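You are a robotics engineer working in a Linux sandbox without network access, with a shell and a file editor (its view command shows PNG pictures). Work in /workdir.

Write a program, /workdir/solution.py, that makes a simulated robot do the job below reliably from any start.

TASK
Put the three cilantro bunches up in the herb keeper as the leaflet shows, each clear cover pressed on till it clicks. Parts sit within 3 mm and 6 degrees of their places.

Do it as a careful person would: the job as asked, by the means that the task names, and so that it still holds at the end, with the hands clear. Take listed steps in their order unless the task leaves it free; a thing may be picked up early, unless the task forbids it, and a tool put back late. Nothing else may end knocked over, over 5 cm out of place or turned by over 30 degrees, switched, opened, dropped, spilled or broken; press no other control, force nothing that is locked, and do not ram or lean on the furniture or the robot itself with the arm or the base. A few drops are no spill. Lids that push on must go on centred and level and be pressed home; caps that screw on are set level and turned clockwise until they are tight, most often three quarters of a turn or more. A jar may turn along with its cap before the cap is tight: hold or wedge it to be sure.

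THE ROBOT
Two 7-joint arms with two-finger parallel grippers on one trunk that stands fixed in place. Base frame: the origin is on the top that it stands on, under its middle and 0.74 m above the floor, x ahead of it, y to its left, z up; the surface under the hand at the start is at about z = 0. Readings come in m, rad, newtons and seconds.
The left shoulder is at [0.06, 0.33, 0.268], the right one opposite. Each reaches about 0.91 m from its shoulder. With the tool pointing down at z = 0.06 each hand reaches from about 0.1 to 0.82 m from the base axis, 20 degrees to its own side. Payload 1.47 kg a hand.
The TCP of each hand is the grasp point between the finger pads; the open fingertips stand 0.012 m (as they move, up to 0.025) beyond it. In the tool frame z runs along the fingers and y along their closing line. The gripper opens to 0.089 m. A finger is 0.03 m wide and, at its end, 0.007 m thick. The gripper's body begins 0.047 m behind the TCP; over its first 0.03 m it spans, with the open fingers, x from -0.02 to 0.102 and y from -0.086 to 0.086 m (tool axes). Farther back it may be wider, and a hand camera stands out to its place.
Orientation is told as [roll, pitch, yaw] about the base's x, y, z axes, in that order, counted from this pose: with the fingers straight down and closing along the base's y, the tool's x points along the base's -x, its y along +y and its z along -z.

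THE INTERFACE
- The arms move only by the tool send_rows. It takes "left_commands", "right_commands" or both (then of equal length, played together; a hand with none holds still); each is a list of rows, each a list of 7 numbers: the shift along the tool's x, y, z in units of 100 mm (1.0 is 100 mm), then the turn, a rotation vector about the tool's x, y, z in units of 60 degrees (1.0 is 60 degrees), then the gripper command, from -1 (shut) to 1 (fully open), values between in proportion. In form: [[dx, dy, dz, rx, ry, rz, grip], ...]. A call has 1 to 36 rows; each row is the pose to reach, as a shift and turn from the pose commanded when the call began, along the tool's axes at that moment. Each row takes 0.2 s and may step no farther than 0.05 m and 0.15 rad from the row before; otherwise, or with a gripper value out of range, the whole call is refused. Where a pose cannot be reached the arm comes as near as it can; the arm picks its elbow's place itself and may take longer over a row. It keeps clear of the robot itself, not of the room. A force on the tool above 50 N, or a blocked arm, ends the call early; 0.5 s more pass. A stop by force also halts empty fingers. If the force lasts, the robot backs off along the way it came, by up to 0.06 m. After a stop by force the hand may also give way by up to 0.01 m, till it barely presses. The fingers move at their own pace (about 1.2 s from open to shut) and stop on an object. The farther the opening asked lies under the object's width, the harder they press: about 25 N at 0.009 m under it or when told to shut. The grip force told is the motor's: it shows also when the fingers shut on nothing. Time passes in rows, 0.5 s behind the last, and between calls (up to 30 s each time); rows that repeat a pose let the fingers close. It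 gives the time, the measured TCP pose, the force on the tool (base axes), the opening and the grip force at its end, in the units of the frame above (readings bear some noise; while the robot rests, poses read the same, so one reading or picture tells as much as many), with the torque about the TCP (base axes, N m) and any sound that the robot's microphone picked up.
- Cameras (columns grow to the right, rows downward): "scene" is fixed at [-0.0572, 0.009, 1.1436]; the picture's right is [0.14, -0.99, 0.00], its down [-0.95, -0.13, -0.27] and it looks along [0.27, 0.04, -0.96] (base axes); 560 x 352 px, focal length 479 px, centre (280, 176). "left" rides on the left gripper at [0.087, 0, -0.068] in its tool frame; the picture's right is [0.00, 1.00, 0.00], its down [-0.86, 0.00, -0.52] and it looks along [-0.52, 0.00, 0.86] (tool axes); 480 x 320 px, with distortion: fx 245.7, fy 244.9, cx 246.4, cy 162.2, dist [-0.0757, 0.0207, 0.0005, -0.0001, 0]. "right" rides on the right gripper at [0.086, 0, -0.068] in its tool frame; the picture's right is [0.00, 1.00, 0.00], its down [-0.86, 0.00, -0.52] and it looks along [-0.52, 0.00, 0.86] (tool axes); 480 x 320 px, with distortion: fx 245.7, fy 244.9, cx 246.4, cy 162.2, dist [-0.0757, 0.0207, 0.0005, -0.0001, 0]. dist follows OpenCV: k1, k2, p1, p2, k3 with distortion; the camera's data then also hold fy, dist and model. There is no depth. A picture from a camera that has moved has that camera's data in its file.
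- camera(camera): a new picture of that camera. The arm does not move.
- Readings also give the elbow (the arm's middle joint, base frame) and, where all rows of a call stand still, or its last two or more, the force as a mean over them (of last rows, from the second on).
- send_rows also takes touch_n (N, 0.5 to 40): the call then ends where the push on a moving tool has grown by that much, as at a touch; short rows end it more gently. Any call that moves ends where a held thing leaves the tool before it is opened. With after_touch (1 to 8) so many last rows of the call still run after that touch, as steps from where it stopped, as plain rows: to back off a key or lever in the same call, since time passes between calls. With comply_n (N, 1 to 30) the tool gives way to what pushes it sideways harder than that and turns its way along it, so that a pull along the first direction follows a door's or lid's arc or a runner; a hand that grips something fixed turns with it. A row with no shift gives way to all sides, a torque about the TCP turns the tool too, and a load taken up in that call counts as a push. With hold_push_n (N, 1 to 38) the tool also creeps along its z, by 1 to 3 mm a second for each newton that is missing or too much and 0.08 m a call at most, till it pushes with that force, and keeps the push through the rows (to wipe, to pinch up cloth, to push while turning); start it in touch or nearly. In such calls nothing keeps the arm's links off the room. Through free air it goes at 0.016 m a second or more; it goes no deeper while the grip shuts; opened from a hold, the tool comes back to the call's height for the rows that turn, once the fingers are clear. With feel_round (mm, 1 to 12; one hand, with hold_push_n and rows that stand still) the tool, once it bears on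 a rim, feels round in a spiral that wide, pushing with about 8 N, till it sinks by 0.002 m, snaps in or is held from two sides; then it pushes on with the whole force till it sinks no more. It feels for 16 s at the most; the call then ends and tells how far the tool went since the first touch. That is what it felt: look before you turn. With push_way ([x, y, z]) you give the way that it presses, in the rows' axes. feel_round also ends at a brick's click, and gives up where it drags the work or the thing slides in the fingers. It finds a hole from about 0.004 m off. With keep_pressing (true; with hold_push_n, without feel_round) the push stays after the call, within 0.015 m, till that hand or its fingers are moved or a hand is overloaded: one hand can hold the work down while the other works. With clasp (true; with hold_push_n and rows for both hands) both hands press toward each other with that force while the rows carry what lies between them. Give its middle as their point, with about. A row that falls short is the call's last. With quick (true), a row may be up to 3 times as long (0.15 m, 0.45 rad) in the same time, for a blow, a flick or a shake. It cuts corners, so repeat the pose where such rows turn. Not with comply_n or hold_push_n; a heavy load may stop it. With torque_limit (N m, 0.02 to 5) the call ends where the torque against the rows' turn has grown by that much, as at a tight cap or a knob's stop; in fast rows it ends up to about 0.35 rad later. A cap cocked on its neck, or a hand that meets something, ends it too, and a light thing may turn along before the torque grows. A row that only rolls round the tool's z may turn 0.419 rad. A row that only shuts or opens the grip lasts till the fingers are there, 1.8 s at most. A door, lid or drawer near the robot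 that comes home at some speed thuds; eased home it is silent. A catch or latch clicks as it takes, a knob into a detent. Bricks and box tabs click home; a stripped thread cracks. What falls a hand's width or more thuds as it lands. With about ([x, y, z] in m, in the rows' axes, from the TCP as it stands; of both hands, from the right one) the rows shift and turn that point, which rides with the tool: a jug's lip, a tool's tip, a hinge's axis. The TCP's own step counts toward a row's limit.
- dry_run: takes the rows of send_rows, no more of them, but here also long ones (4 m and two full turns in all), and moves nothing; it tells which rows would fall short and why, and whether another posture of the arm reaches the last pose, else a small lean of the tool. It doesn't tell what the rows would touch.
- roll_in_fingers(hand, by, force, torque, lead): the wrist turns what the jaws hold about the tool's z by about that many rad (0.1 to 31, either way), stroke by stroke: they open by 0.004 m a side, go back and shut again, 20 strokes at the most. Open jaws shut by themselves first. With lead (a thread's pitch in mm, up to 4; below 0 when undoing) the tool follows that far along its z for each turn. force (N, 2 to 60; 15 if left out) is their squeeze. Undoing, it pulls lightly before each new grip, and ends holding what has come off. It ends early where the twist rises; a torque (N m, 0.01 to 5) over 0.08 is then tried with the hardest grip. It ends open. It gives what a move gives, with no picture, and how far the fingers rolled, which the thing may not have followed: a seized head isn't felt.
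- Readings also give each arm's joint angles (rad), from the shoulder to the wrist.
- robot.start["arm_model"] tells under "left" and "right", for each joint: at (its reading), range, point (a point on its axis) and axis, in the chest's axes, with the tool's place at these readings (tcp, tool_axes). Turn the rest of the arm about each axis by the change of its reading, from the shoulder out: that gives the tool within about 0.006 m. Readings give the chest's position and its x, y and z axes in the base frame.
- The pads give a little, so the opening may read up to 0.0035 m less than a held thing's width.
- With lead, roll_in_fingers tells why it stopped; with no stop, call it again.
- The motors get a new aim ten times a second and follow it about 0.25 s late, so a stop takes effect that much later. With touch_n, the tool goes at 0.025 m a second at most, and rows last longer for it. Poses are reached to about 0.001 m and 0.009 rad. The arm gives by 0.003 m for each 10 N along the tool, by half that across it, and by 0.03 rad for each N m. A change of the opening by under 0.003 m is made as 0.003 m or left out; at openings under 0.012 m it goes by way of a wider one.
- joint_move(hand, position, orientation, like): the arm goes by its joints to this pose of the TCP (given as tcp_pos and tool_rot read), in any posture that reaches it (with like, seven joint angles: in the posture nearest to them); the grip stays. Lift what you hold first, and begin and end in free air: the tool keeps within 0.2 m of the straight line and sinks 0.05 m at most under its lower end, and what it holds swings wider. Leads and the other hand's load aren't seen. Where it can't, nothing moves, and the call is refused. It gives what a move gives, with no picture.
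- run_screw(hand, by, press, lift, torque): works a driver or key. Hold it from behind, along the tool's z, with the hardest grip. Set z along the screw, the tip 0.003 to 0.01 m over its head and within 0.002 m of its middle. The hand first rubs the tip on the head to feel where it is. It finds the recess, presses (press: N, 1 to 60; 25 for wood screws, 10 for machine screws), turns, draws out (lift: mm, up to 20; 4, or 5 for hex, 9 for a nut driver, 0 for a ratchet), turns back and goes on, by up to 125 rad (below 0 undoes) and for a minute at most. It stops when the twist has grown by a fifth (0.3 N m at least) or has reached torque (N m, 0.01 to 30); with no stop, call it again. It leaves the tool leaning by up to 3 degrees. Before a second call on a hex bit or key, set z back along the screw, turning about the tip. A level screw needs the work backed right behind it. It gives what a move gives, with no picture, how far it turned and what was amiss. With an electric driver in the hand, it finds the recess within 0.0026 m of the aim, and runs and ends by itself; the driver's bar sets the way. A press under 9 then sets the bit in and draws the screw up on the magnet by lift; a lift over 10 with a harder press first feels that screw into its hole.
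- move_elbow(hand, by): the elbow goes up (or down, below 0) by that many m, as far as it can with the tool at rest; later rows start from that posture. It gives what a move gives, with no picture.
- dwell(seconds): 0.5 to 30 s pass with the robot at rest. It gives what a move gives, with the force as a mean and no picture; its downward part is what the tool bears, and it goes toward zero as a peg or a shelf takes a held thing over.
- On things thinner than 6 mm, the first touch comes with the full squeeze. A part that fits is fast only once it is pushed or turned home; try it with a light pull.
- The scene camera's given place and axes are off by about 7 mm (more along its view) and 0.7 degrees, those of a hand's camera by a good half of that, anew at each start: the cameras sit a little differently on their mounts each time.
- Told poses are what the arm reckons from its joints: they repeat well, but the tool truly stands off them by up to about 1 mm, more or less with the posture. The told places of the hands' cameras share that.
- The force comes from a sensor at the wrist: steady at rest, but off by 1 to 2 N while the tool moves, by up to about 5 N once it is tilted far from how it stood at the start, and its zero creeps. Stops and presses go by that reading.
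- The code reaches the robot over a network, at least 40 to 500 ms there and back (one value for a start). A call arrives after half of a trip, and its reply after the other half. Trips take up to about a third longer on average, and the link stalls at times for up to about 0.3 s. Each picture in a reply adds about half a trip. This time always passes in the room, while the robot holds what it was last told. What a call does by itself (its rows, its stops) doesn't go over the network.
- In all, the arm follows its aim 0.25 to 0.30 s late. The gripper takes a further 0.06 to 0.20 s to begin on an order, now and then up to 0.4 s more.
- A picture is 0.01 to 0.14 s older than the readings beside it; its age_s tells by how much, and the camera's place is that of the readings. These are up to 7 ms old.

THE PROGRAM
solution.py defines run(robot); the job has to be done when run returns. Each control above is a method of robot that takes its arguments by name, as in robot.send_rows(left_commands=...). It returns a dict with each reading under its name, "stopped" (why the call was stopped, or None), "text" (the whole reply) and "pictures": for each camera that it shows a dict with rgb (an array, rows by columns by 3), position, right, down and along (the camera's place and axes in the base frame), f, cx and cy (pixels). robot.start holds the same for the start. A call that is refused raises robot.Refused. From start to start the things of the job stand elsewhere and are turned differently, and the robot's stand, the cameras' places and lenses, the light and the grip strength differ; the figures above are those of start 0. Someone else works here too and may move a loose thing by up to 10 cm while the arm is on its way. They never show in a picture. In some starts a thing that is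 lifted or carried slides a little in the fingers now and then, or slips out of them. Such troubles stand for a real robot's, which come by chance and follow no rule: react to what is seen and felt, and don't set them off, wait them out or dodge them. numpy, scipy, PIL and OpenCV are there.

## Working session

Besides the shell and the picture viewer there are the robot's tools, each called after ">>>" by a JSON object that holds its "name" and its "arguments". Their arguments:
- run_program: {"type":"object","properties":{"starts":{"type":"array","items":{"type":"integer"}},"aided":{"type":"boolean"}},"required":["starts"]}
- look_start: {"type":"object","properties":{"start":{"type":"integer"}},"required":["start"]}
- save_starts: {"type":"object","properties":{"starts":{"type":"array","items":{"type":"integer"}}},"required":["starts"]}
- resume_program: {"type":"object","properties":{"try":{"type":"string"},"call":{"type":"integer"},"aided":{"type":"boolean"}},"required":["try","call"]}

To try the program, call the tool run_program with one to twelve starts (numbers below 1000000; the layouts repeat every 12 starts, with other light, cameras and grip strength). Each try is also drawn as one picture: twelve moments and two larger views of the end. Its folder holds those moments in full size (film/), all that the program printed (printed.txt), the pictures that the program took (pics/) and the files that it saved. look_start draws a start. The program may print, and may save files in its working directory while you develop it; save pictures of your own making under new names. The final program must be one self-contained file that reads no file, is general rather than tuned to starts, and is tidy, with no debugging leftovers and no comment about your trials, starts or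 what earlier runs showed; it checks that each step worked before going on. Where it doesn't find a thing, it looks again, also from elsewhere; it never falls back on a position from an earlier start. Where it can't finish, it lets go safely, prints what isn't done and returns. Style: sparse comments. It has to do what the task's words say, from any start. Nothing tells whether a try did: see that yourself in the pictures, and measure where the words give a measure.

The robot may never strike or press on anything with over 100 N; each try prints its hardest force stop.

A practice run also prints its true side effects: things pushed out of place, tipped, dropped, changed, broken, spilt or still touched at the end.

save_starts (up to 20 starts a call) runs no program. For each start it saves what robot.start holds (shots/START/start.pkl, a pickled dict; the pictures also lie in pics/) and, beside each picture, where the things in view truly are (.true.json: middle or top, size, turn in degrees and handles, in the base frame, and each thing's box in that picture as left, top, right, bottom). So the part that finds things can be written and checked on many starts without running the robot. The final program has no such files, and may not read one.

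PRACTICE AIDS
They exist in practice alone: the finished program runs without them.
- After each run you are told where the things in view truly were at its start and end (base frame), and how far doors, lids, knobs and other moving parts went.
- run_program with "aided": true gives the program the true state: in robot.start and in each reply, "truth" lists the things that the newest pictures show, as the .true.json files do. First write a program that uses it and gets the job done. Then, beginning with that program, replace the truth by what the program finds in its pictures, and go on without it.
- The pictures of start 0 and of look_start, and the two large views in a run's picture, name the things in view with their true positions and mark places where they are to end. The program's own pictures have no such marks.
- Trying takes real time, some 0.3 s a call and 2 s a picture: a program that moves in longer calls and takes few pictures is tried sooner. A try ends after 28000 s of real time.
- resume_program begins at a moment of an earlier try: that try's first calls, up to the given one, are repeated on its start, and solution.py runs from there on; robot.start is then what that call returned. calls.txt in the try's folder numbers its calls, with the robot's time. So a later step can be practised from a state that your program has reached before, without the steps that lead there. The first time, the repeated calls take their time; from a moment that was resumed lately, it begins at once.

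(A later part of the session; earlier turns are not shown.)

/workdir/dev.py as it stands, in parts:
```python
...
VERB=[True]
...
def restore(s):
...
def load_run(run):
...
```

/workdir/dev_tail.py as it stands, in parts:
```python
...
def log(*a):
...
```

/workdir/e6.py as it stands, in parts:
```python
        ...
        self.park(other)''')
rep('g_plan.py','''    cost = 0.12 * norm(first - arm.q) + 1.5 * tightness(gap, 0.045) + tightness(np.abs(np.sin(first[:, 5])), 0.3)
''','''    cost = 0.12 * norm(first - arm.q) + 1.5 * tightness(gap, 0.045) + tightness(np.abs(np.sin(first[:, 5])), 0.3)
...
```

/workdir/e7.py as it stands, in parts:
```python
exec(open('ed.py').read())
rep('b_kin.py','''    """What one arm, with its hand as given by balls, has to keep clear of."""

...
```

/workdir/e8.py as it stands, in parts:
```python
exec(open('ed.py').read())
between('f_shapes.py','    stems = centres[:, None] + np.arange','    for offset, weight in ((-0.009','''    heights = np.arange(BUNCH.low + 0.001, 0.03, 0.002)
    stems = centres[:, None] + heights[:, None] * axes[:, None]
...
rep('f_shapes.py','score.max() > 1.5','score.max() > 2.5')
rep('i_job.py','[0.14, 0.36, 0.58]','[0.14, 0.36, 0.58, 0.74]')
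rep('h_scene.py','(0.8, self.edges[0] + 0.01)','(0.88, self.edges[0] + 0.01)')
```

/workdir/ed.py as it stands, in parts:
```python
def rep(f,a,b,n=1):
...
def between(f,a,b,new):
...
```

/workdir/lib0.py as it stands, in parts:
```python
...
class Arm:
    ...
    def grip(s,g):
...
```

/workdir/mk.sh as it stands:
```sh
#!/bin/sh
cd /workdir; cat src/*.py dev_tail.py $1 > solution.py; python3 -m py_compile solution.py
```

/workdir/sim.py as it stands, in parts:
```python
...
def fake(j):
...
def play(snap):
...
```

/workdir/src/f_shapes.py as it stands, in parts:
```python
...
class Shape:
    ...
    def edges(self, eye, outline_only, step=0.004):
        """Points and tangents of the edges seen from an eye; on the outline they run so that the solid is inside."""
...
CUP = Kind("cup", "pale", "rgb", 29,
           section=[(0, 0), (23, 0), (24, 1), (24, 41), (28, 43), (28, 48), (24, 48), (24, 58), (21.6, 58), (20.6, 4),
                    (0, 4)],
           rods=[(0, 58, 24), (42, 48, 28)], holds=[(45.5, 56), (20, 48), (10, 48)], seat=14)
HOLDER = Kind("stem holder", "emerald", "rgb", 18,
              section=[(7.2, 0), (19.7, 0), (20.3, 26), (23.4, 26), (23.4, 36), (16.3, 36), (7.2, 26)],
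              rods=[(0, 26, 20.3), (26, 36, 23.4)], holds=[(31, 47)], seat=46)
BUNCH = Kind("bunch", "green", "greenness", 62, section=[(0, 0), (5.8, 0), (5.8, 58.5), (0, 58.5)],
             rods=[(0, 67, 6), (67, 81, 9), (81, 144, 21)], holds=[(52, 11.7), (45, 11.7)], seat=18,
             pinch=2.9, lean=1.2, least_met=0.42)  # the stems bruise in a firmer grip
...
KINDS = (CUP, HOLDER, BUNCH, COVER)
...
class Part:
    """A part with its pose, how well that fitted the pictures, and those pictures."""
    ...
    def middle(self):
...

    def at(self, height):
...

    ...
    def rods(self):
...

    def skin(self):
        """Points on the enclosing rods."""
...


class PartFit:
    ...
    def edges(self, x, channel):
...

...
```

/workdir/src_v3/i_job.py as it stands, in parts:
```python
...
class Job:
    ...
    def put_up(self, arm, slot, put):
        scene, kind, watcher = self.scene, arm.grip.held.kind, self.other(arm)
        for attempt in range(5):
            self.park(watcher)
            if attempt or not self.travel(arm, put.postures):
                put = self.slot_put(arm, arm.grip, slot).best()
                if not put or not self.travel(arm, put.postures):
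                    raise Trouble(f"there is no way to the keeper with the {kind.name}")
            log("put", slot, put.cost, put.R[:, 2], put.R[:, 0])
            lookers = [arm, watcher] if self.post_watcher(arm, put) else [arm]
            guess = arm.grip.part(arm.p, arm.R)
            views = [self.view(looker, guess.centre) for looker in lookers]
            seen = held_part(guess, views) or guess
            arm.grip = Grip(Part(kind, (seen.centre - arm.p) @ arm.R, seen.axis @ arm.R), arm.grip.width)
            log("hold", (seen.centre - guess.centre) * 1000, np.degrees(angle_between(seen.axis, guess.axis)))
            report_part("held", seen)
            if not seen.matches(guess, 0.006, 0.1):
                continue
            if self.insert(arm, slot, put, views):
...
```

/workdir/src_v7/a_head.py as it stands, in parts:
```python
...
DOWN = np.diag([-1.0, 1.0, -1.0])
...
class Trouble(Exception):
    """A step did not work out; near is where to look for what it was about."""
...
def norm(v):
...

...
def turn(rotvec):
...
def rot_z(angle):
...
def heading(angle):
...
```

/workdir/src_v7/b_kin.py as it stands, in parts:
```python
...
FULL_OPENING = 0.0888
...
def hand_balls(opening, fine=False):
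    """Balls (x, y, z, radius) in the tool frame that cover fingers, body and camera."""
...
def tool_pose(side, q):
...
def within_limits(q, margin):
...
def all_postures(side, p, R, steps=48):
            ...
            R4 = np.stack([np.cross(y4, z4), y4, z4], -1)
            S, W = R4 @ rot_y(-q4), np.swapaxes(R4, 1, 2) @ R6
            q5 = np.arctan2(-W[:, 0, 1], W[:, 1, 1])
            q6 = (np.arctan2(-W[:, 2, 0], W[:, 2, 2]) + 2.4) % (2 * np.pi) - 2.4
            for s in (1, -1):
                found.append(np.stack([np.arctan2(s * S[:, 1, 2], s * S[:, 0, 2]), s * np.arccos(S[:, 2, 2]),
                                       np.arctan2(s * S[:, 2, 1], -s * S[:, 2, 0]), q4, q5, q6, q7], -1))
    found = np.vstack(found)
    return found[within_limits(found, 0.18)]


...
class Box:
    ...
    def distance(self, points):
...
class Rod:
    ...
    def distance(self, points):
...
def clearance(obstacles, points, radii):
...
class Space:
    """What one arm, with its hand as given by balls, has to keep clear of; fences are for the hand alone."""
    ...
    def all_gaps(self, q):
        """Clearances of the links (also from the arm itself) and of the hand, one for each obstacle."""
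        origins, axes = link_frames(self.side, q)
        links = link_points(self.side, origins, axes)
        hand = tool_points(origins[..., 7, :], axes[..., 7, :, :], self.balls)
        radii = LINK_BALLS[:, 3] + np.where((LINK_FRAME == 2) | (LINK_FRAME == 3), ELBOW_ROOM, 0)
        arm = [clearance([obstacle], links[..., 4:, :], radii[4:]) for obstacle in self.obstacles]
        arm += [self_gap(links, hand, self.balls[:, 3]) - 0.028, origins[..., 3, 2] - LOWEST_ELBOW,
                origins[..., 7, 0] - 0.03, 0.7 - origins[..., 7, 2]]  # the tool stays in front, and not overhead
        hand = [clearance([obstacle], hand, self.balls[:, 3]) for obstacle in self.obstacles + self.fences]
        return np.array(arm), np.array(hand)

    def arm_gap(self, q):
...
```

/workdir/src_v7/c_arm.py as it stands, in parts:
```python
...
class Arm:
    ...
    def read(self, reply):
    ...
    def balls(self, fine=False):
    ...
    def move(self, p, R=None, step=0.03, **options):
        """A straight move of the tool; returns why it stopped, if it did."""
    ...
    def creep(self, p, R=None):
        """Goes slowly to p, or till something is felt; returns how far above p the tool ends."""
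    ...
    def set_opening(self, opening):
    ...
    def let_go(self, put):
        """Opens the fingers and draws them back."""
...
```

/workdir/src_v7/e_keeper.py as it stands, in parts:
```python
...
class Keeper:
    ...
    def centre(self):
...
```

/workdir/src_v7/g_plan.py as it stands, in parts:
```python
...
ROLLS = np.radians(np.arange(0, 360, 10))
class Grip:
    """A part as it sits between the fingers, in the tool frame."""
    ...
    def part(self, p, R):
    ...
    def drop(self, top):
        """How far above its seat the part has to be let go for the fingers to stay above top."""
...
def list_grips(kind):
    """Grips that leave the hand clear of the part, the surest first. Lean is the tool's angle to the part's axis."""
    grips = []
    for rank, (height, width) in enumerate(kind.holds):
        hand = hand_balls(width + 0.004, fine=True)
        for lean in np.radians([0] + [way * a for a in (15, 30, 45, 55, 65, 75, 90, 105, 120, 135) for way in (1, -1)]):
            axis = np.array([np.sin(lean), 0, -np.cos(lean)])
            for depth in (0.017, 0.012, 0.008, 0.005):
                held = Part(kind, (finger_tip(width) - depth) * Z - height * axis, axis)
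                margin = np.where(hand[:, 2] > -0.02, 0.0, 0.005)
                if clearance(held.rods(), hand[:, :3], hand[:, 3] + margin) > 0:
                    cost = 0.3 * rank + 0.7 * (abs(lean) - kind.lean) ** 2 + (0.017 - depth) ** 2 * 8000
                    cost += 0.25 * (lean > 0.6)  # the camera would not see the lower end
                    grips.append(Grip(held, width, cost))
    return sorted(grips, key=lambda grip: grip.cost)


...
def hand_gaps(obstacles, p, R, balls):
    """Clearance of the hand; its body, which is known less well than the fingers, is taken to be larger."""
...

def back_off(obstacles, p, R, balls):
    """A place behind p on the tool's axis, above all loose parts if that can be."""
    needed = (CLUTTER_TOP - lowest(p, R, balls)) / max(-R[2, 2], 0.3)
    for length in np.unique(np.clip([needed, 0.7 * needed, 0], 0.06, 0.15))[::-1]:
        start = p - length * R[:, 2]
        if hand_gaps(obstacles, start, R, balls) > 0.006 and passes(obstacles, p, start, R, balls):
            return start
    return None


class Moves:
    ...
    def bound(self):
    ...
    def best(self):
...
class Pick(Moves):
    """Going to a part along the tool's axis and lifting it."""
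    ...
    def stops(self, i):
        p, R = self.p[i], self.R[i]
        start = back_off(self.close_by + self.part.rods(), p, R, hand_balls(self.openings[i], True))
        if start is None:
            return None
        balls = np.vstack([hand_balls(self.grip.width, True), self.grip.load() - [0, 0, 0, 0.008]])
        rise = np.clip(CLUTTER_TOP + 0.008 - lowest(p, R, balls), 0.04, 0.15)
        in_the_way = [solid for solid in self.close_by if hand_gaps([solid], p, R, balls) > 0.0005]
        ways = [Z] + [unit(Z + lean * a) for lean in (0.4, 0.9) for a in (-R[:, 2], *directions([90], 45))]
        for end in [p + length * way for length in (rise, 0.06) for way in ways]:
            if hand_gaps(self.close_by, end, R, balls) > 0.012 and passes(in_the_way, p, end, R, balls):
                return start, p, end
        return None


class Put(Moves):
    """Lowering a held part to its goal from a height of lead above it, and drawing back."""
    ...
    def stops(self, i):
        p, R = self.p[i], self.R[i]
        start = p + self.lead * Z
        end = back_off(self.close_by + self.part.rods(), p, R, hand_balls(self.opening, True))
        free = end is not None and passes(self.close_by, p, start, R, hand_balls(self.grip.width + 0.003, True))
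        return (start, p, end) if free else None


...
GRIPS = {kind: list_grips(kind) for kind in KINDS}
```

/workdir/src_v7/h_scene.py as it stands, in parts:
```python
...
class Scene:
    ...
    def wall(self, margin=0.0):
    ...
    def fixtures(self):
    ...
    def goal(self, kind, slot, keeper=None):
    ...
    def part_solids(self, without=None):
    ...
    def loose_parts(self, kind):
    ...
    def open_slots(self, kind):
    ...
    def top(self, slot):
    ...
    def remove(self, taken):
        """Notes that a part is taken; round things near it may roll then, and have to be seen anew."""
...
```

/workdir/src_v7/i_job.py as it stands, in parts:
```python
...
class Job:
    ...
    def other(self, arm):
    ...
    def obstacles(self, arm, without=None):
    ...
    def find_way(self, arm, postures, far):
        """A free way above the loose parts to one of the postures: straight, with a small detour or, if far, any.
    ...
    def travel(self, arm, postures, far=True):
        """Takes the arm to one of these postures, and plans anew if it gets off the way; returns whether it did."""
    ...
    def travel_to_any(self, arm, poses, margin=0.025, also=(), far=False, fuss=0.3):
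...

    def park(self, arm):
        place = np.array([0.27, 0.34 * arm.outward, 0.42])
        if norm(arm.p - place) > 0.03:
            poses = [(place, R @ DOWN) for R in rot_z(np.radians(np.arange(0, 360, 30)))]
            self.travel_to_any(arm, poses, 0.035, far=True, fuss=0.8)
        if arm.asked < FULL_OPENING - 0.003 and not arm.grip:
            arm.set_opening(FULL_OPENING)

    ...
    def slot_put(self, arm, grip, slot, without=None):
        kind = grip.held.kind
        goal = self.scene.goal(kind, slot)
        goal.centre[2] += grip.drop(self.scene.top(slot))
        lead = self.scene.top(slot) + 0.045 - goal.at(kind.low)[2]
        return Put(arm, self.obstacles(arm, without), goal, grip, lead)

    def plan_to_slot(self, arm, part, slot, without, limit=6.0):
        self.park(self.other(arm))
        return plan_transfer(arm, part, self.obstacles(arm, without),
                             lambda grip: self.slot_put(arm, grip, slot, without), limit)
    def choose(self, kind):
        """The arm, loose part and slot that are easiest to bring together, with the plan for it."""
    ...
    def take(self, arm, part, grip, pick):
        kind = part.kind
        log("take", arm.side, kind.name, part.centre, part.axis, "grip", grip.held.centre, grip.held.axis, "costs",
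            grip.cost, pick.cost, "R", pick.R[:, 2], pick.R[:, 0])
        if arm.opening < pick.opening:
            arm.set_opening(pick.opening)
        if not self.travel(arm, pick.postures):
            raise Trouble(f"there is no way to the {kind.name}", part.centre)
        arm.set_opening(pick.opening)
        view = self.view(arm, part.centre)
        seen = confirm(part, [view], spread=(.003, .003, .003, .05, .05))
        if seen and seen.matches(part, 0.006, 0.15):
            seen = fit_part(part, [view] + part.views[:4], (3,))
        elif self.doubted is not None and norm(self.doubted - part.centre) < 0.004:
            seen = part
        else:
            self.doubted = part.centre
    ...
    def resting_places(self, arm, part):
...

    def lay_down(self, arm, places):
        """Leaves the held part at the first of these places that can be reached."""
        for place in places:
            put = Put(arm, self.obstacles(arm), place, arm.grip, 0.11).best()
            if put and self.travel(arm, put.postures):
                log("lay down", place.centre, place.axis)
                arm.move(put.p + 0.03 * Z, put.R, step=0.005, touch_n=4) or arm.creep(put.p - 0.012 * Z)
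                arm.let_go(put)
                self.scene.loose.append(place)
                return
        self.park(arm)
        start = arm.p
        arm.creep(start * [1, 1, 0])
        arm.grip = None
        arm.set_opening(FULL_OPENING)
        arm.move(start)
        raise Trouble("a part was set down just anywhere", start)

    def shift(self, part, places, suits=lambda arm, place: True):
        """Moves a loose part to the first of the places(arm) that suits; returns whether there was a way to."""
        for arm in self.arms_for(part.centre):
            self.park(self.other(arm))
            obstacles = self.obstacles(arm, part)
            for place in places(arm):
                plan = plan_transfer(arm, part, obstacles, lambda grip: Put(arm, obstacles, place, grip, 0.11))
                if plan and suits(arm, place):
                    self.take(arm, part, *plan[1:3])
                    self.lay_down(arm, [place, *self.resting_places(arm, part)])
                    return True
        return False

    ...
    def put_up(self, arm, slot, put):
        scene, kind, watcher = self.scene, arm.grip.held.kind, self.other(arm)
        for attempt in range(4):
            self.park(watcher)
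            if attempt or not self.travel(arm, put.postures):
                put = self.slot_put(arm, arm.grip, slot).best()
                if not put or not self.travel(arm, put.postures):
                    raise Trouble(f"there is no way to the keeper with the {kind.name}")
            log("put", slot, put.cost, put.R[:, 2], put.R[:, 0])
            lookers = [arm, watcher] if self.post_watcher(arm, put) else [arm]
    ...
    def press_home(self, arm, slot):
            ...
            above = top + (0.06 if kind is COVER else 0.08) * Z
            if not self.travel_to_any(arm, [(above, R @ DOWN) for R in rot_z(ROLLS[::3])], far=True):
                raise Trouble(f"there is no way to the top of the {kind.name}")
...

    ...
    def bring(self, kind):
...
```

```bash
cd /workdir; python3 - <<'E'
from ed import *
rep('g_plan.py','''def back_off(obstacles, p, R, balls):''','''def untouched(obstacles, p, R, balls):
    return [obstacle for obstacle in obstacles if hand_gaps([obstacle], p, R, balls) > 0.0005]


def back_off(obstacles, p, R, balls):''')
rep('g_plan.py','''        in_the_way = [solid for solid in self.close_by if hand_gaps([solid], p, R, balls) > 0.0005]
''','''        in_the_way = untouched(self.close_by, p, R, balls)
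''')
rep('g_plan.py','''        start = p + self.lead * Z
        end = back_off(self.close_by + self.part.rods(), p, R, hand_balls(self.opening, True))
''','''        start, balls = p + self.lead * Z, hand_balls(self.opening, True)
        end = back_off(self.close_by + untouched(self.part.rods(), p, R, balls), p, R, balls)
''')
# no stops with a straight wrist and a level tool
rep('b_kin.py','''                origins[..., 7, 0] - 0.03, 0.7 - origins[..., 7, 2]]  # the tool stays in front, and not overhead
''','''                origins[..., 7, 0] - 0.03, 0.7 - origins[..., 7, 2]]  # the tool stays in front, and not overhead
        # with a level tool on a straight wrist, joint_move may choose another posture than the one asked for
        arm.append(0.15 * np.maximum(-0.25 - axes[..., 7, 2, 2], q[..., 5] - 0.75))
''')
# holder regrasp
rep('f_shapes.py','holds=[(31, 47)], seat=46)','holds=[(31, 47), (10, 40)], seat=46)')
rep('g_plan.py','90, 105, 120, 135)','90, 105, 120, 135, 150)')
rep('i_job.py','''        goal.centre[2] += grip.drop(self.scene.top(slot))
        lead = self.scene.top(slot) + 0.045 - goal.at(kind.low)[2]
        return Put(arm, self.obstacles(arm, without), goal, grip, lead)
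''','''        goal.centre[2] += grip.drop(self.scene.top(slot))
        depth = self.scene.top(slot) - goal.at(kind.low)[2]
        put = Put(arm, self.obstacles(arm, without), goal, grip, depth + 0.045)
        if depth < 0.005:  # it would be let go before it is in
            put.costs[:] = np.inf
        return put
''')
E
cat > t.py <<'E'
exec(open('sim.py').read().split("if __name__")[0])
VERB[0]=False
print([len(GRIPS[k]) for k in KINDS])
for run,sn in (('032_start218',10),('032_start221',10),('032_start222',11)):
    D,L,view=load_run(run);j=fake(restore(D['snaps'][sn]));t=time.time()
    arm,part,slot,(c,grip,pick,put)=j.choose(BUNCH);j.take(arm,part,grip,pick);print(slot,c,time.time()-t)
    j.park(j.other(arm));print(j.travel(arm,put.postures))
    for slide_,piv in ((0,0),(-.009,0),(.009,0),(0,15),(0,-15),(-.006,25),(0,-30)):
        h=grip.held;pin=h.at(-h.centre@h.axis);a=turn(np.radians(piv)*Y)@h.axis
        arm.grip=Grip(Part(BUNCH,pin+(slide_+h.centre@h.axis)*a,a),grip.width)
        p=j.slot_put(arm,arm.grip,slot).best()
        lay=[Put(arm,j.obstacles(arm),pl,arm.grip,.11).best() is not None for pl in j.resting_places(arm,arm.grip.held)]
        print(slide_,piv,p and (round(p.cost,2),p.R[:,2].round(2),bool(j.find_way(arm,p.postures,True)[1])),sum(lay),len(lay))
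E
timeout 550 python3 t.py
```

```text
[230, 132, 105, 233]
  take right bunch [ 0.24 -0.26  0.03] grip 0.65 pick 0.86 [-0.91  0.   -0.42] 2 3.1886790083085206 3.546693801879883
True
0 0 (np.float64(1.23), array([-0.45,  0.78, -0.42]), True) 14 16
-0.009 0 (np.float64(1.24), array([-0.45,  0.78, -0.42]), True) 14 16
0.009 0 (np.float64(1.25), array([-0.45,  0.78, -0.42]), True) 14 16
0 15 (np.float64(1.52), array([-0.63,  0.75, -0.17]), True) 16 16
0 -15 None 0 16
-0.006 25 None 15 16
0 -30 (np.float64(1.27), array([-0.37,  0.44, -0.82]), True) 6 16
  take right bunch [ 0.25 -0.44  0.03] grip 0.65 pick 0.95 [-0.91  0.   -0.42] 1 3.45255946715153 13.061948299407959
True
0 0 (np.float64(1.22), array([-0.89,  0.16, -0.42]), True) 15 16
-0.009 0 (np.float64(1.23), array([-0.89,  0.16, -0.42]), True) 15 16
0.009 0 (np.float64(1.23), array([-0.89,  0.16, -0.42]), True) 15 16
0 15 (np.float64(1.9), array([-0.98,  0.  , -0.17]), True) 16 16
0 -15 None 0 16
-0.006 25 None 16 16
0 -30 (np.float64(1.23), array([-0.56,  0.1 , -0.82]), True) 7 16
  take right bunch [ 0.28 -0.47  0.04] grip 0.00 pick 0.51 [-0.91  0.   -0.42] 1 2.1181645257515336 5.597970962524414
True
0 0 (np.float64(1.22), array([-0.45,  0.78, -0.42]), True) 11 16
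-0.009 0 (np.float64(1.35), array([-0.45,  0.78, -0.42]), True) 10 16
0.009 0 (np.float64(1.25), array([-0.45,  0.78, -0.42]), True) 11 16
0 15 None 14 16
0 -15 None 0 16
-0.006 25 None 13 16
0 -30 (np.float64(1.32), array([-0.37,  0.44, -0.82]), True) 1 16
```

```bash
cd /workdir; python3 - <<'E'
from ed import *
rep('g_plan.py','''def untouched(obstacles, p, R, balls):
    return [obstacle for obstacle in obstacles if hand_gaps([obstacle], p, R, balls) > 0.0005]


''','')
rep('g_plan.py','''        in_the_way = untouched(self.close_by, p, R, balls)
''','''        in_the_way = [solid for solid in self.close_by if hand_gaps([solid], p, R, balls) > 0.0005]
''')
rep('g_plan.py','''        start, balls = p + self.lead * Z, hand_balls(self.opening, True)
        end = back_off(self.close_by + untouched(self.part.rods(), p, R, balls), p, R, balls)
''','''        start = p + self.lead * Z
        end = back_off(self.close_by, p, R, hand_balls(self.opening, True))
''')
between('i_job.py','    def lay_down','    def shift','''    def lay_down(self, arm, places):
        """Leaves the held part at the first of these places that can be reached, or else there as it comes."""
        places = list(places)
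        for place in places:
            put = Put(arm, self.obstacles(arm), place, arm.grip, 0.11).best()
            if put and self.travel(arm, put.postures):
                log("lay down", place.centre, place.axis)
                arm.move(put.p + 0.03 * Z, put.R, step=0.005, touch_n=4) or arm.creep(put.p - 0.012 * Z)
                arm.let_go(put)
                self.scene.loose.append(place)
                return
        if not any(self.hover(arm, place.middle() + 0.25 * Z) for place in places[:6]):
            self.park(arm)
        start = arm.p
        arm.creep(start * [1, 1, 0])
        arm.grip = None
        arm.set_opening(FULL_OPENING)
        arm.move(start)
        raise Trouble("a part was set down as it came", start)

''')
rep('i_job.py','''    def park(self, arm):
        place = np.array([0.27, 0.34 * arm.outward, 0.42])
        if norm(arm.p - place) > 0.03:
            poses = [(place, R @ DOWN) for R in rot_z(np.radians(np.arange(0, 360, 30)))]
            self.travel_to_any(arm, poses, 0.035, far=True, fuss=0.8)
''','''    def hover(self, arm, place, **options):
        """Takes the hand to a place with the fingers straight down; returns whether it could."""
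        return self.travel_to_any(arm, [(place, R @ DOWN) for R in rot_z(ROLLS[::3])], far=True, **options)

    def park(self, arm):
        place = np.array([0.27, 0.34 * arm.outward, 0.42])
        if norm(arm.p - place) > 0.03:
            self.hover(arm, place, margin=0.035, fuss=0.8)
''')
rep('i_job.py','''            if not self.travel_to_any(arm, [(above, R @ DOWN) for R in rot_z(ROLLS[::3])], far=True):''','''            if not self.hover(arm, above):''')
E
timeout 550 python3 t.py | cut -c1-100; cat > t1.py <<'E'
exec(open('sim.py').read().split("if __name__")[0])
VERB[0]=False
D,L,view=load_run('032_start222');s=D['snaps'][8];print([(n,np.round(c,2),np.round(a,1)) for n,c,a in s['loose'] if n=='stem holder'])
j=fake(restore(s))
for _ in range(3):
    if j.scene.open_slots(HOLDER):
        t=time.time();j.bring(HOLDER);print(time.time()-t)
E
timeout 300 python3 t1.py
```

```text
[230, 132, 105, 233]
  take right bunch [ 0.24 -0.26  0.03] grip 0.65 pick 0.86 [-0.91  0.   -0.42] 2 3.1886790083085206 
True
0 0 (np.float64(1.23), array([-0.45,  0.78, -0.42]), True) 14 16
-0.009 0 (np.float64(1.24), array([-0.45,  0.78, -0.42]), True) 14 16
0.009 0 (np.float64(1.25), array([-0.45,  0.78, -0.42]), True) 14 16
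0 15 (np.float64(1.52), array([-0.63,  0.75, -0.17]), True) 16 16
0 -15 (np.float64(1.22), array([-0.49,  0.59, -0.64]), True) 9 16
-0.006 25 None 15 16
0 -30 (np.float64(1.27), array([-0.37,  0.44, -0.82]), True) 6 16
  take right bunch [ 0.25 -0.44  0.03] grip 0.65 pick 0.95 [-0.91  0.   -0.42] 1 3.45255946715153 13
True
0 0 (np.float64(1.22), array([-0.89,  0.16, -0.42]), True) 15 16
-0.009 0 (np.float64(1.23), array([-0.89,  0.16, -0.42]), True) 15 16
0.009 0 (np.float64(1.23), array([-0.89,  0.16, -0.42]), True) 15 16
0 15 (np.float64(1.9), array([-0.98,  0.  , -0.17]), True) 16 16
0 -15 (np.float64(1.25), array([-0.75,  0.13, -0.64]), True) 9 16
-0.006 25 None 16 16
0 -30 (np.float64(1.23), array([-0.56,  0.1 , -0.82]), True) 7 16
  take right bunch [ 0.28 -0.47  0.04] grip 0.00 pick 0.51 [-0.91  0.   -0.42] 1 2.1181645257515336 
True
0 0 (np.float64(1.22), array([-0.45,  0.78, -0.42]), True) 11 16
-0.009 0 (np.float64(1.35), array([-0.45,  0.78, -0.42]), True) 10 16
0.009 0 (np.float64(1.25), array([-0.45,  0.78, -0.42]), True) 11 16
0 15 None 14 16
0 -15 (np.float64(1.26), array([-0.38,  0.66, -0.64]), True) 7 16
-0.006 25 None 13 16
0 -30 (np.float64(1.32), array([-0.37,  0.44, -0.82]), True) 1 16
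[('stem holder', array([0.4 , 0.41, 0.02]), array([-0.,  0., -1.]))]
  take left stem holder [0.4  0.41 0.02] grip 4.02 pick 0.85 [-0.87  0.    0.5 ] LAY [0.32 0.19 0.03] [1. 0. 0.] 5.148609161376953
  take left stem holder [0.32 0.19 0.03] grip 0.85 pick 1.18 [-0.82  0.   -0.57] slot 0 put 1.84 [ 0.41 -0.71 -0.57]  2.2990407943725586
```

```bash
cd /workdir; export OMP_NUM_THREADS=1; (timeout 560 python3 sim.py 032_start204 032_start217 032_start218 031_start207 031_start208 032_start221 > o1.txt 2>&1 &) ; timeout 560 python3 sim.py 032_start222 032_start223 032_start224 031_start213 031_start214 031_start215 > o2.txt 2>&1; sleep 20; grep -c take o1.txt o2.txt; grep -h "^03\|TROUBLE\|NO WATCH\|LAY\|Error" o1.txt o2.txt | cut -c1-150; grep -oh "[0-9]*s$" o1.txt o2.txt | sort -n | tail -8 | tr '\n' ' '
```

```text
o1.txt:67
o2.txt:82
032_start204
032_start217
032_start218
  take left cup [0.42 0.4  0.03] grip 1.50 pick 0.49 [-0.97  0.   -0.26] LAY [0.3  0.2  0.04] [1. 0. 0.] 7s
TROUBLE no way to pick
031_start207
031_start208
  take right cover [ 0.49 -0.41  0.04] grip 0.85 pick 0.39 [-0.82  0.   -0.57] LAY [ 0.58 -0.33  0.  ] [0. 0. 1.] 2s
032_start221
032_start222
  take right cup [0.16 0.21 0.03] grip 2.10 pick 0.95 [ 0.97  0.   -0.26] slot 1 put 2.63 [ 0.33 -0.91 -0.26] NO WATCHER 16s
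  take left cup [0.23 0.42 0.03] grip 2.85 pick 1.24 [-0.97  0.    0.26] LAY [0.28 0.25 0.04] [1. 0. 0.] 7s
  take right cover [ 0.48 -0.46  0.04] grip 0.85 pick 0.67 [-0.82  0.   -0.57] LAY [ 0.58 -0.37  0.  ] [0. 0. 1.] 5s
032_start223
  take left stem holder [0.34 0.4  0.02] grip 2.23 pick 0.49 [-1.  0. -0.] LAY [0.32 0.19 0.03] [1. 0. 0.] 4s
032_start224
  take left cup [0.27 0.42 0.03] grip 2.53 pick 1.38 [-1.  0. -0.] LAY [0.2  0.01 0.03] [1. 0. 0.] 6s
031_start213
  take right cover [ 0.47 -0.42  0.04] grip 1.98 pick 0.42 [ 1.  0. -0.] LAY [ 0.2  -0.15  0.  ] [0. 0. 1.] 10s
031_start214
  take left cup [0.27 0.4  0.03] grip 1.73 pick 1.14 [-1.  0. -0.] LAY [0.28 0.27 0.04] [1. 0. 0.] 16s
  take left cup [0.16 0.07 0.03] grip 1.73 pick 0.46 [-1.  0. -0.] LAY [0.28 0.27 0.04] [1. 0. 0.] 7s
  take right cover [ 0.45 -0.35  0.04] grip 1.10 pick 2.07 [-0.91  0.   -0.42] LAY [ 0.58 -0.37  0.  ] [0. 0. 1.] 2s
031_start215
  take left cup [0.26 0.42 0.03] grip 2.53 pick 0.69 [-1.  0. -0.] LAY [0.28 0.17 0.04] [1. 0. 0.] 5s
  take right cover [ 0.44 -0.52  0.04] grip 2.00 pick 1.24 [ 0.82  0.   -0.57] LAY [ 0.58 -0.35  0.  ] [0. 0. 1.] 6s
26s 28s 29s 30s 30s 31s 31s 34s 
```

```bash
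cd /workdir; cat > t1.py <<'E'
exec(open('sim.py').read().split("if __name__")[0])
_t=Job.travel
def tr(s,arm,postures,far=True):
    t=time.time();r=_t(s,arm,postures,far)
    if not r and len(postures): print('\nNOWAY',arm.side,far,arm.q.round(1),postures[:4].round(1).tolist(),len(postures),round(time.time()-t,1))
    return r
Job.travel=tr
j=fake(restore(load_run(sys.argv[1])[0]['snaps'][0]));VERB[0]=False
for _ in range(int(sys.argv[2])):
    try: j.bring(CUP);print()
    except Trouble as e: print(e);break
E
export OMP_NUM_THREADS=1; timeout 200 python3 t1.py 032_start218 4 > o1.txt 2>&1 & timeout 200 python3 t1.py 032_start222 2 > o2.txt 2>&1; wait; grep -v '^$' o1.txt | cut -c1-260 | tail -8; echo; grep -v '^$' o2.txt | cut -c1-260 | tail -8
```

```text
  take left cup [0.31 0.22 0.04] grip 0.00 pick 0.18 [ 0.  0. -1.] 
NOWAY right False [ 0.2 -0.8 -0.1  2.1 -0.1  1.8  1.7] [[1.1, -0.7, 0.5, 2.8, 2.7, -0.8, 1.7]] 1 3.1
slot 2 put 0.33 [ 0.  0. -1.]  
  take right cup [0.16 0.21 0.03] grip 2.10 pick 0.95 [ 0.97  0.   -0.26] slot 1 put 2.63 [ 0.33 -0.91 -0.26] NO WATCHER grep: o1.txt: binary file matches
```

```bash
cd /workdir; grep -a -v '^$' o1.txt | tr -d '\000' | cut -c1-260 | tail -8; ps aux | grep -c "sim.py"
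```

```text
  take left cup [0.23 0.19 0.04] grip 0.05 pick 0.16 [-0.26  0.   -0.97] slot 2 put 0.49 [-0.24  0.09 -0.97]  
  take left cup [0.21 0.28 0.04] grip 0.05 pick 0.77 [-0.26  0.   -0.97] slot 1 put 0.21 [-0.24  0.09 -0.97]  
  take left cup [0.42 0.4  0.03] grip 1.50 pick 0.49 [-0.97  0.   -0.26] LAY [0.3  0.2  0.04] [1. 0. 0.] 
  take left cup [0.3  0.2  0.04] grip 1.45 pick 0.71 [ 0.97  0.   -0.26] slot 0 put 1.66 [-0.33 -0.91 -0.26]  
  take right bunch [ 0.23 -0.36  0.03] grip 0.46 pick 1.37 [ 0.97  0.   -0.26] slot 2 put 1.37 [-0.74  0.62 -0.26]  9s
  take right cover [ 0.39 -0.12  0.03] grip 0.69 pick 0.60 [-0.5   0.   -0.87] slot 0 put 0.61 [ 0.43 -0.25 -0.87]  4s
3
```

```bash
cd /workdir; pkill -f sim.py; cat > t1.py <<'E'
exec(open('sim.py').read().split("if __name__")[0])
_t=Job.travel
def tr(s,arm,postures,far=True):
    t=time.time();r=_t(s,arm,postures,far)
    if not r and len(postures): print('\nNOWAY',arm.side,far,arm.q.round(1),postures[:4].round(1).tolist(),len(postures),round(time.time()-t,1))
    return r
Job.travel=tr
for r in sys.argv[1:]: play(load_run(r)[0]['snaps'][0])
E
export OMP_NUM_THREADS=1; timeout 400 python3 t1.py 032_start218 > o3.txt 2>&1 & timeout 400 python3 t1.py 032_start223 > o4.txt 2>&1; wait; grep -a -v '^$' o3.txt | cut -c1-260 | tail -7; echo; grep -a -c NOWAY o3.txt o4.txt; grep -a NOWAY o4.txt | cut -c1-200 | head
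```

```text
0s
  take right bunch [ 0.23 -0.41  0.03] grip 0.65 pick 0.32 [-0.91  0.   -0.42] slot 0 put 1.58 [-0.58  0.69 -0.42]  8s
  take right bunch [ 0.23 -0.34  0.03] grip 0.46 pick 0.99 [ 0.97  0.   -0.26] slot 1 put 1.89 [-0.91  0.33 -0.26]  30s
  take right bunch [ 0.23 -0.26  0.03] grip 0.46 pick 1.06 [ 0.97  0.   -0.26] slot 2 put 1.38 [-0.91  0.33 -0.26]  3s
  take right cover [ 0.37 -0.4   0.04] grip 1.10 pick 0.69 [ 0.82  0.   -0.57] slot 0 put 1.87 [ 0.81 -0.14 -0.57]  19s
NOWAY right True [ 0.3  0.5  1.4  2.2 -1.3  1.6  2.5] [[2.5, 0.9, -2.4, 2.8, -2.5, -0.6, 2.8], [2.5, 1.0, -2.4, 2.8, -2.4, -0.6, 2.7]] 2 4.8
TROUBLE no way to pick

o3.txt:1
o4.txt:0
```

```bash
cd /workdir; python3 - <<'E'
from ed import *
rep('b_kin.py','''    return found[within_limits(found, 0.18)]
''','''    wrist_over = (np.abs(found[:, 4]) > 1.7) & (found[:, 5] < 0.4)
    return found[within_limits(found, 0.18) & ~wrist_over]
''')
rep('i_job.py','''        if not self.travel(arm, pick.postures):
            raise''','''        if not self.travel(arm, pick.postures):
            arm.snags.append((pick.p, pick.R))
            raise''')
rep('i_job.py','''        for attempt in range(4):
            self.park(watcher)
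            if attempt or not self.travel(arm, put.postures):
                put = self.slot_put(arm, arm.grip, slot).best()
                if not put or not self.travel(arm, put.postures):
                    raise Trouble(f"there is no way to the keeper with the {kind.name}")
''','''        for attempt in range(5):
            self.park(watcher)
            put = self.slot_put(arm, arm.grip, slot).best() if attempt else put
            if not put:
                raise Trouble(f"there is no way to the keeper with the {kind.name}")
            if not self.travel(arm, put.postures):
                arm.snags.append((put.p, put.R))
                continue
''')
E
cat > t2.py <<'E'
exec(open('sim.py').read().split("if __name__")[0])
VERB[0]=False
import signal
class TO(Exception): pass
def h(*a): raise TO()
signal.signal(signal.SIGALRM,h)
seed=int(sys.argv[1]);rng=np.random.default_rng(seed)
runs=['032_start204','032_start217','032_start218','031_start207','031_start208','032_start221','032_start222','032_start223','032_start224','031_start213','031_start214','031_start215']
S={r:load_run(r)[0]['snaps'] for r in runs[seed%2::2]}
t00=time.time()
while time.time()-t00<float(sys.argv[2]):
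    r=list(S)[rng.integers(len(S))];sn=rng.integers(len(S[r]));j=fake(restore(S[r][sn]));sc=j.scene
    kind=next(k for k in KINDS if sc.open_slots(k));parts=sc.loose_parts(kind)
    if not parts: continue
    home=parts[0].centre
    for p in parts: sc.loose.remove(p)
    for _ in range(100):
        spot=home*[1,1,0]+np.r_[rng.normal(0,.12,2),0] if rng.random()<.6 else np.r_[rng.uniform(.08,.7),rng.uniform(sc.edges[1],sc.edges[0]),0]
        if any(b.distance(spot[None]+.005*Z)[0]<0 for b in sc.boards): spot[2]=.01
        u=rng.random();way=heading(np.array(rng.uniform(0,6.283)))
        if kind in(CUP,HOLDER) and u<.35: p=Part(kind,spot+kind.high*Z,-Z);m='down'
        elif kind is not BUNCH and u<.5: p=Part(kind,spot-kind.low*Z,Z);m='up'
        else: p=Part(kind,spot+(kind.rods[:,2].max()-.001)*Z-(kind.low+kind.high)/2*way,way);m='lying'
        if sc.edges[1]<spot[1]<sc.edges[0] and spot[0]>.05 and clearance(sc.fixtures()+sc.part_solids(),p.skin(),0.)>0 and clearance(sc.boards,p.skin(),0.)>-.003: break
    sc.loose.append(p);n=len(sc.open_slots(kind));t=time.time();signal.alarm(150);res='ok'
    try:
        for k in range(5):
            try: j.bring(kind)
            except Trouble as e:
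                res=str(e)
                if 'reached' in res or any(a.grip for a in j.arms): break
            if len(sc.open_slots(kind))<n: res='ok';break
        else: res='loop '+res
    except TO: res='timeout'
    signal.alarm(0)
    print('\nCASE',res,r[-3:],sn,kind.name,m,p.centre.round(3),p.axis.round(2),'edges',np.round(sc.edges,2),'steps',k+1,'%.0fs'%(time.time()-t),flush=True)
E
export OMP_NUM_THREADS=1; timeout 570 python3 t2.py 0 420 > o3.txt 2>&1 & timeout 570 python3 t2.py 1 420 > o4.txt 2>&1; wait; grep -ac "CASE ok" o3.txt o4.txt; grep -ah "CASE\|Error" o3.txt o4.txt | grep -v "CASE ok" | cut -c1-200
```

```text
o3.txt:39
o4.txt:25
CASE loop no way to pick 222 9 stem holder lying [0.417 0.379 0.022] [1.   0.02 0.  ] edges [ 0.45 -0.59] steps 5 27s
CASE no bunch can be reached 218 9 bunch lying [ 0.15  -0.438  0.03 ] [-0.59 -0.81  0.  ] edges [ 0.5  -0.54] steps 1 18s
CASE no bunch can be reached 204 7 bunch lying [ 0.052 -0.291  0.02 ] [0.71 0.71 0.  ] edges [ 0.55 -0.49] steps 1 13s
CASE no bunch can be reached 218 9 bunch lying [ 0.21  -0.476  0.02 ] [ 0.99 -0.15  0.  ] edges [ 0.5  -0.54] steps 1 13s
CASE no cover can be reached 204 12 cover lying [0.395 0.525 0.027] [-1.   -0.02  0.  ] edges [ 0.55 -0.49] steps 1 31s
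CASE no bunch can be reached 204 9 bunch lying [ 0.099 -0.402  0.02 ] [ 0.44 -0.9   0.  ] edges [ 0.55 -0.49] steps 1 12s
CASE no stem holder can be reached 214 8 stem holder lying [0.524 0.432 0.022] [ 0.99 -0.1   0.  ] edges [ 0.45 -0.59] steps 1 18s
CASE no bunch can be reached 208 7 bunch lying [ 0.108 -0.375  0.02 ] [ 0.24 -0.97  0.  ] edges [ 0.45 -0.59] steps 1 18s
CASE no stem holder can be reached 218 6 stem holder lying [0.13  0.37  0.022] [-0.07  1.    0.  ] edges [ 0.5  -0.54] steps 1 17s
CASE no cup can be reached 213 2 cup lying [ 0.09  -0.278  0.027] [-0.08  1.    0.  ] edges [ 0.45 -0.59] steps 1 34s
CASE no bunch can be reached 213 7 bunch lying [0.091 0.251 0.02 ] [ 0.86 -0.51  0.  ] edges [ 0.45 -0.59] steps 1 17s
CASE no cup can be reached 223 2 cup up [0.098 0.401 0.029] [0. 0. 1.] edges [ 0.45 -0.59] steps 1 65s
```

```bash
cd /workdir; cat > t3.py <<'E'
exec(open('sim.py').read().split("if __name__")[0])
VERB[0]=False
_t=Job.travel
def tr(s,arm,postures,far=True):
    t=time.time();r=_t(s,arm,postures,far)
    if not r and len(postures):
        sp=Space(arm.side,s.obstacles(arm),arm.balls(True),[s.scene.wall(.03)]);a,h=sp.all_gaps(postures[0])
        print('\nNOWAY',arm.side,far,arm.q.round(1),postures[:2].round(1).tolist(),len(postures),'tcp',tool_pose(arm.side,postures[0])[0].round(2),'gaps',a.argmin(),a.min().round(3),len(a),h.argmin(),h.min().round(3),tool_pose(arm.side,postures[0])[1][:,2].round(2))
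    return r
Job.travel=tr
def case(r,sn,kind,c,a):
    j=fake(restore(load_run(r)[0]['snaps'][sn]));sc=j.scene
    for p in sc.loose_parts(kind): sc.loose.remove(p)
    p=Part(kind,np.array(c),np.array(a));sc.loose.append(p);return j,p
if __name__=='__main__':
  j,p=case('032_start222',9,HOLDER,[0.417,0.379,0.022],[1,.02,0])
  try: j.bring(HOLDER)
  except Trouble as e: print(e)
  for c,a in (([0.21,-0.476,0.02],[.99,-.15,0]),([0.15,-0.438,0.03],[-.59,-.81,0])):
    j,p=case('032_start218',9,BUNCH,c,a);print('rail',j.scene.rails[0].centre,j.scene.boards[1].centre)
    arm=j.right;ob=j.obstacles(arm,p)
    P=[Pick(arm,ob,p,g) for g in GRIPS[BUNCH]];print('hand ok',sum(np.isfinite(k.bound()) for k in P),'arm ok',sum(k.best() is not None for k in P))
E
timeout 300 python3 t3.py
```

```text
NOWAY left True [-0.3 -0.7  0.8  2.8 -0.3  0.9  2.3] [[0.2, 1.1, -0.5, 1.1, 0.2, 2.1, 2.8]] 1 tcp [0.49 0.38 0.06] gaps 9 0.015 45 4 0.018 [-0.87 -0.02 -0.5 ]
no way to pick
rail [ 0.1882 -0.3332  0.    ] [ 0.2951 -0.3376  0.    ]
hand ok 18 arm ok 0
rail [ 0.1882 -0.3332  0.    ] [ 0.2951 -0.3376  0.    ]
hand ok 49 arm ok 0
```

```bash
cd /workdir; n=$(grep -n "cup could not be gripped" runs/032_start218/log.txt | head -1 | cut -d: -f1); sed -n "$((n-12)),$((n+1))p" runs/032_start218/log.txt | grep -v "^way\|^travel\|  pic\|^loose" | cut -c1-220; grep -h "TROUBLE" runs/029*/log.txt runs/03[12]_start*/log.txt | sed 's/\[.*//; s/None//' | sort | uniq -c | sort -rn
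```

```text
confirm stem holder [0.2953, 0.3882, 0.0278] [0.0036, -0.0078, 1.0] 3 met 0.7881 0.7702
  snap 1
take left cup [0.2092, 0.2772, 0.0405] [0.0091, 0.0006, 1.0] grip [-0.0082, 0.0, 0.0189] [0.5, 0.0, -0.866] costs 0.1919 0.2822 R [-0.2579, 0.4325, -0.864] [-0.4284, 0.7503, 0.5035]
confirm cup [0.2092, 0.2775, 0.0408] [0.0008, -0.0037, 1.0] 1 met 0.9044 1.0
   TRUE before cup [0.21, 0.276, 0.039] tilt 0 est-true [-0.8, 1.3, 1.6] 0.3
  MOVED call 112 send_rows keeper cup [0.221, 0.202, 0.039] 0
at part [-0.4572, -0.1319, 0.4006] [0.2, -0.8, -0.4]
shut 0.0468 0.0 [0.2, -0.8, -0.3]
TROUBLE the cup could not be gripped [0.2092, 0.2772, 0.0405]
      5 TROUBLE there is no way to the keeper with the bunch 
      4 TROUBLE the cover is not where it was 
      3 TROUBLE the stem holder slipped out of the fingers 
      3 TROUBLE the cup could not be gripped 
      3 TROUBLE the cover slipped out of the fingers 
      3 TROUBLE the bunch slipped out of the fingers 
      3 TROUBLE the bunch is not where it was 
      3 TROUBLE the bunch could not be gripped 
      3 TROUBLE no stem holder can be reached 
      3 TROUBLE a part was set down just anywhere 
      2 TROUBLE no bunch is in sight 
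      1 TROUBLE there is no way to the keeper with the cover 
      1 TROUBLE the cup slipped out of the fingers 
      1 TROUBLE the cover could not be gripped 
      1 TROUBLE the arm was stopped on its way: stopped (right hand): the force on the tool passed its limit at 50 N (the readings are from after the stop); the commanded pose is now the measured one 
      1 TROUBLE the arm was stopped on its way: stopped (right hand): the arm was blocked; the commanded pose is now the measured one 
      1 TROUBLE the arm was stopped on its way: stopped (right hand): the arm was blocked (forearm on something outside); the commanded pose is now the measured one 
      1 TROUBLE the arm was stopped on its way: stopped (left hand): the force on the tool passed its limit at 50 N (the readings are from after the stop); the commanded pose is now the measured one 
```

```bash
cd /workdir; ./mk.sh && cp -r src src_v8; pkill -f t2.py; free -m | head -2
```

```text
               total        used        free      shared  buff/cache   available
Mem:            3984         386        3054          13         783        3597
```

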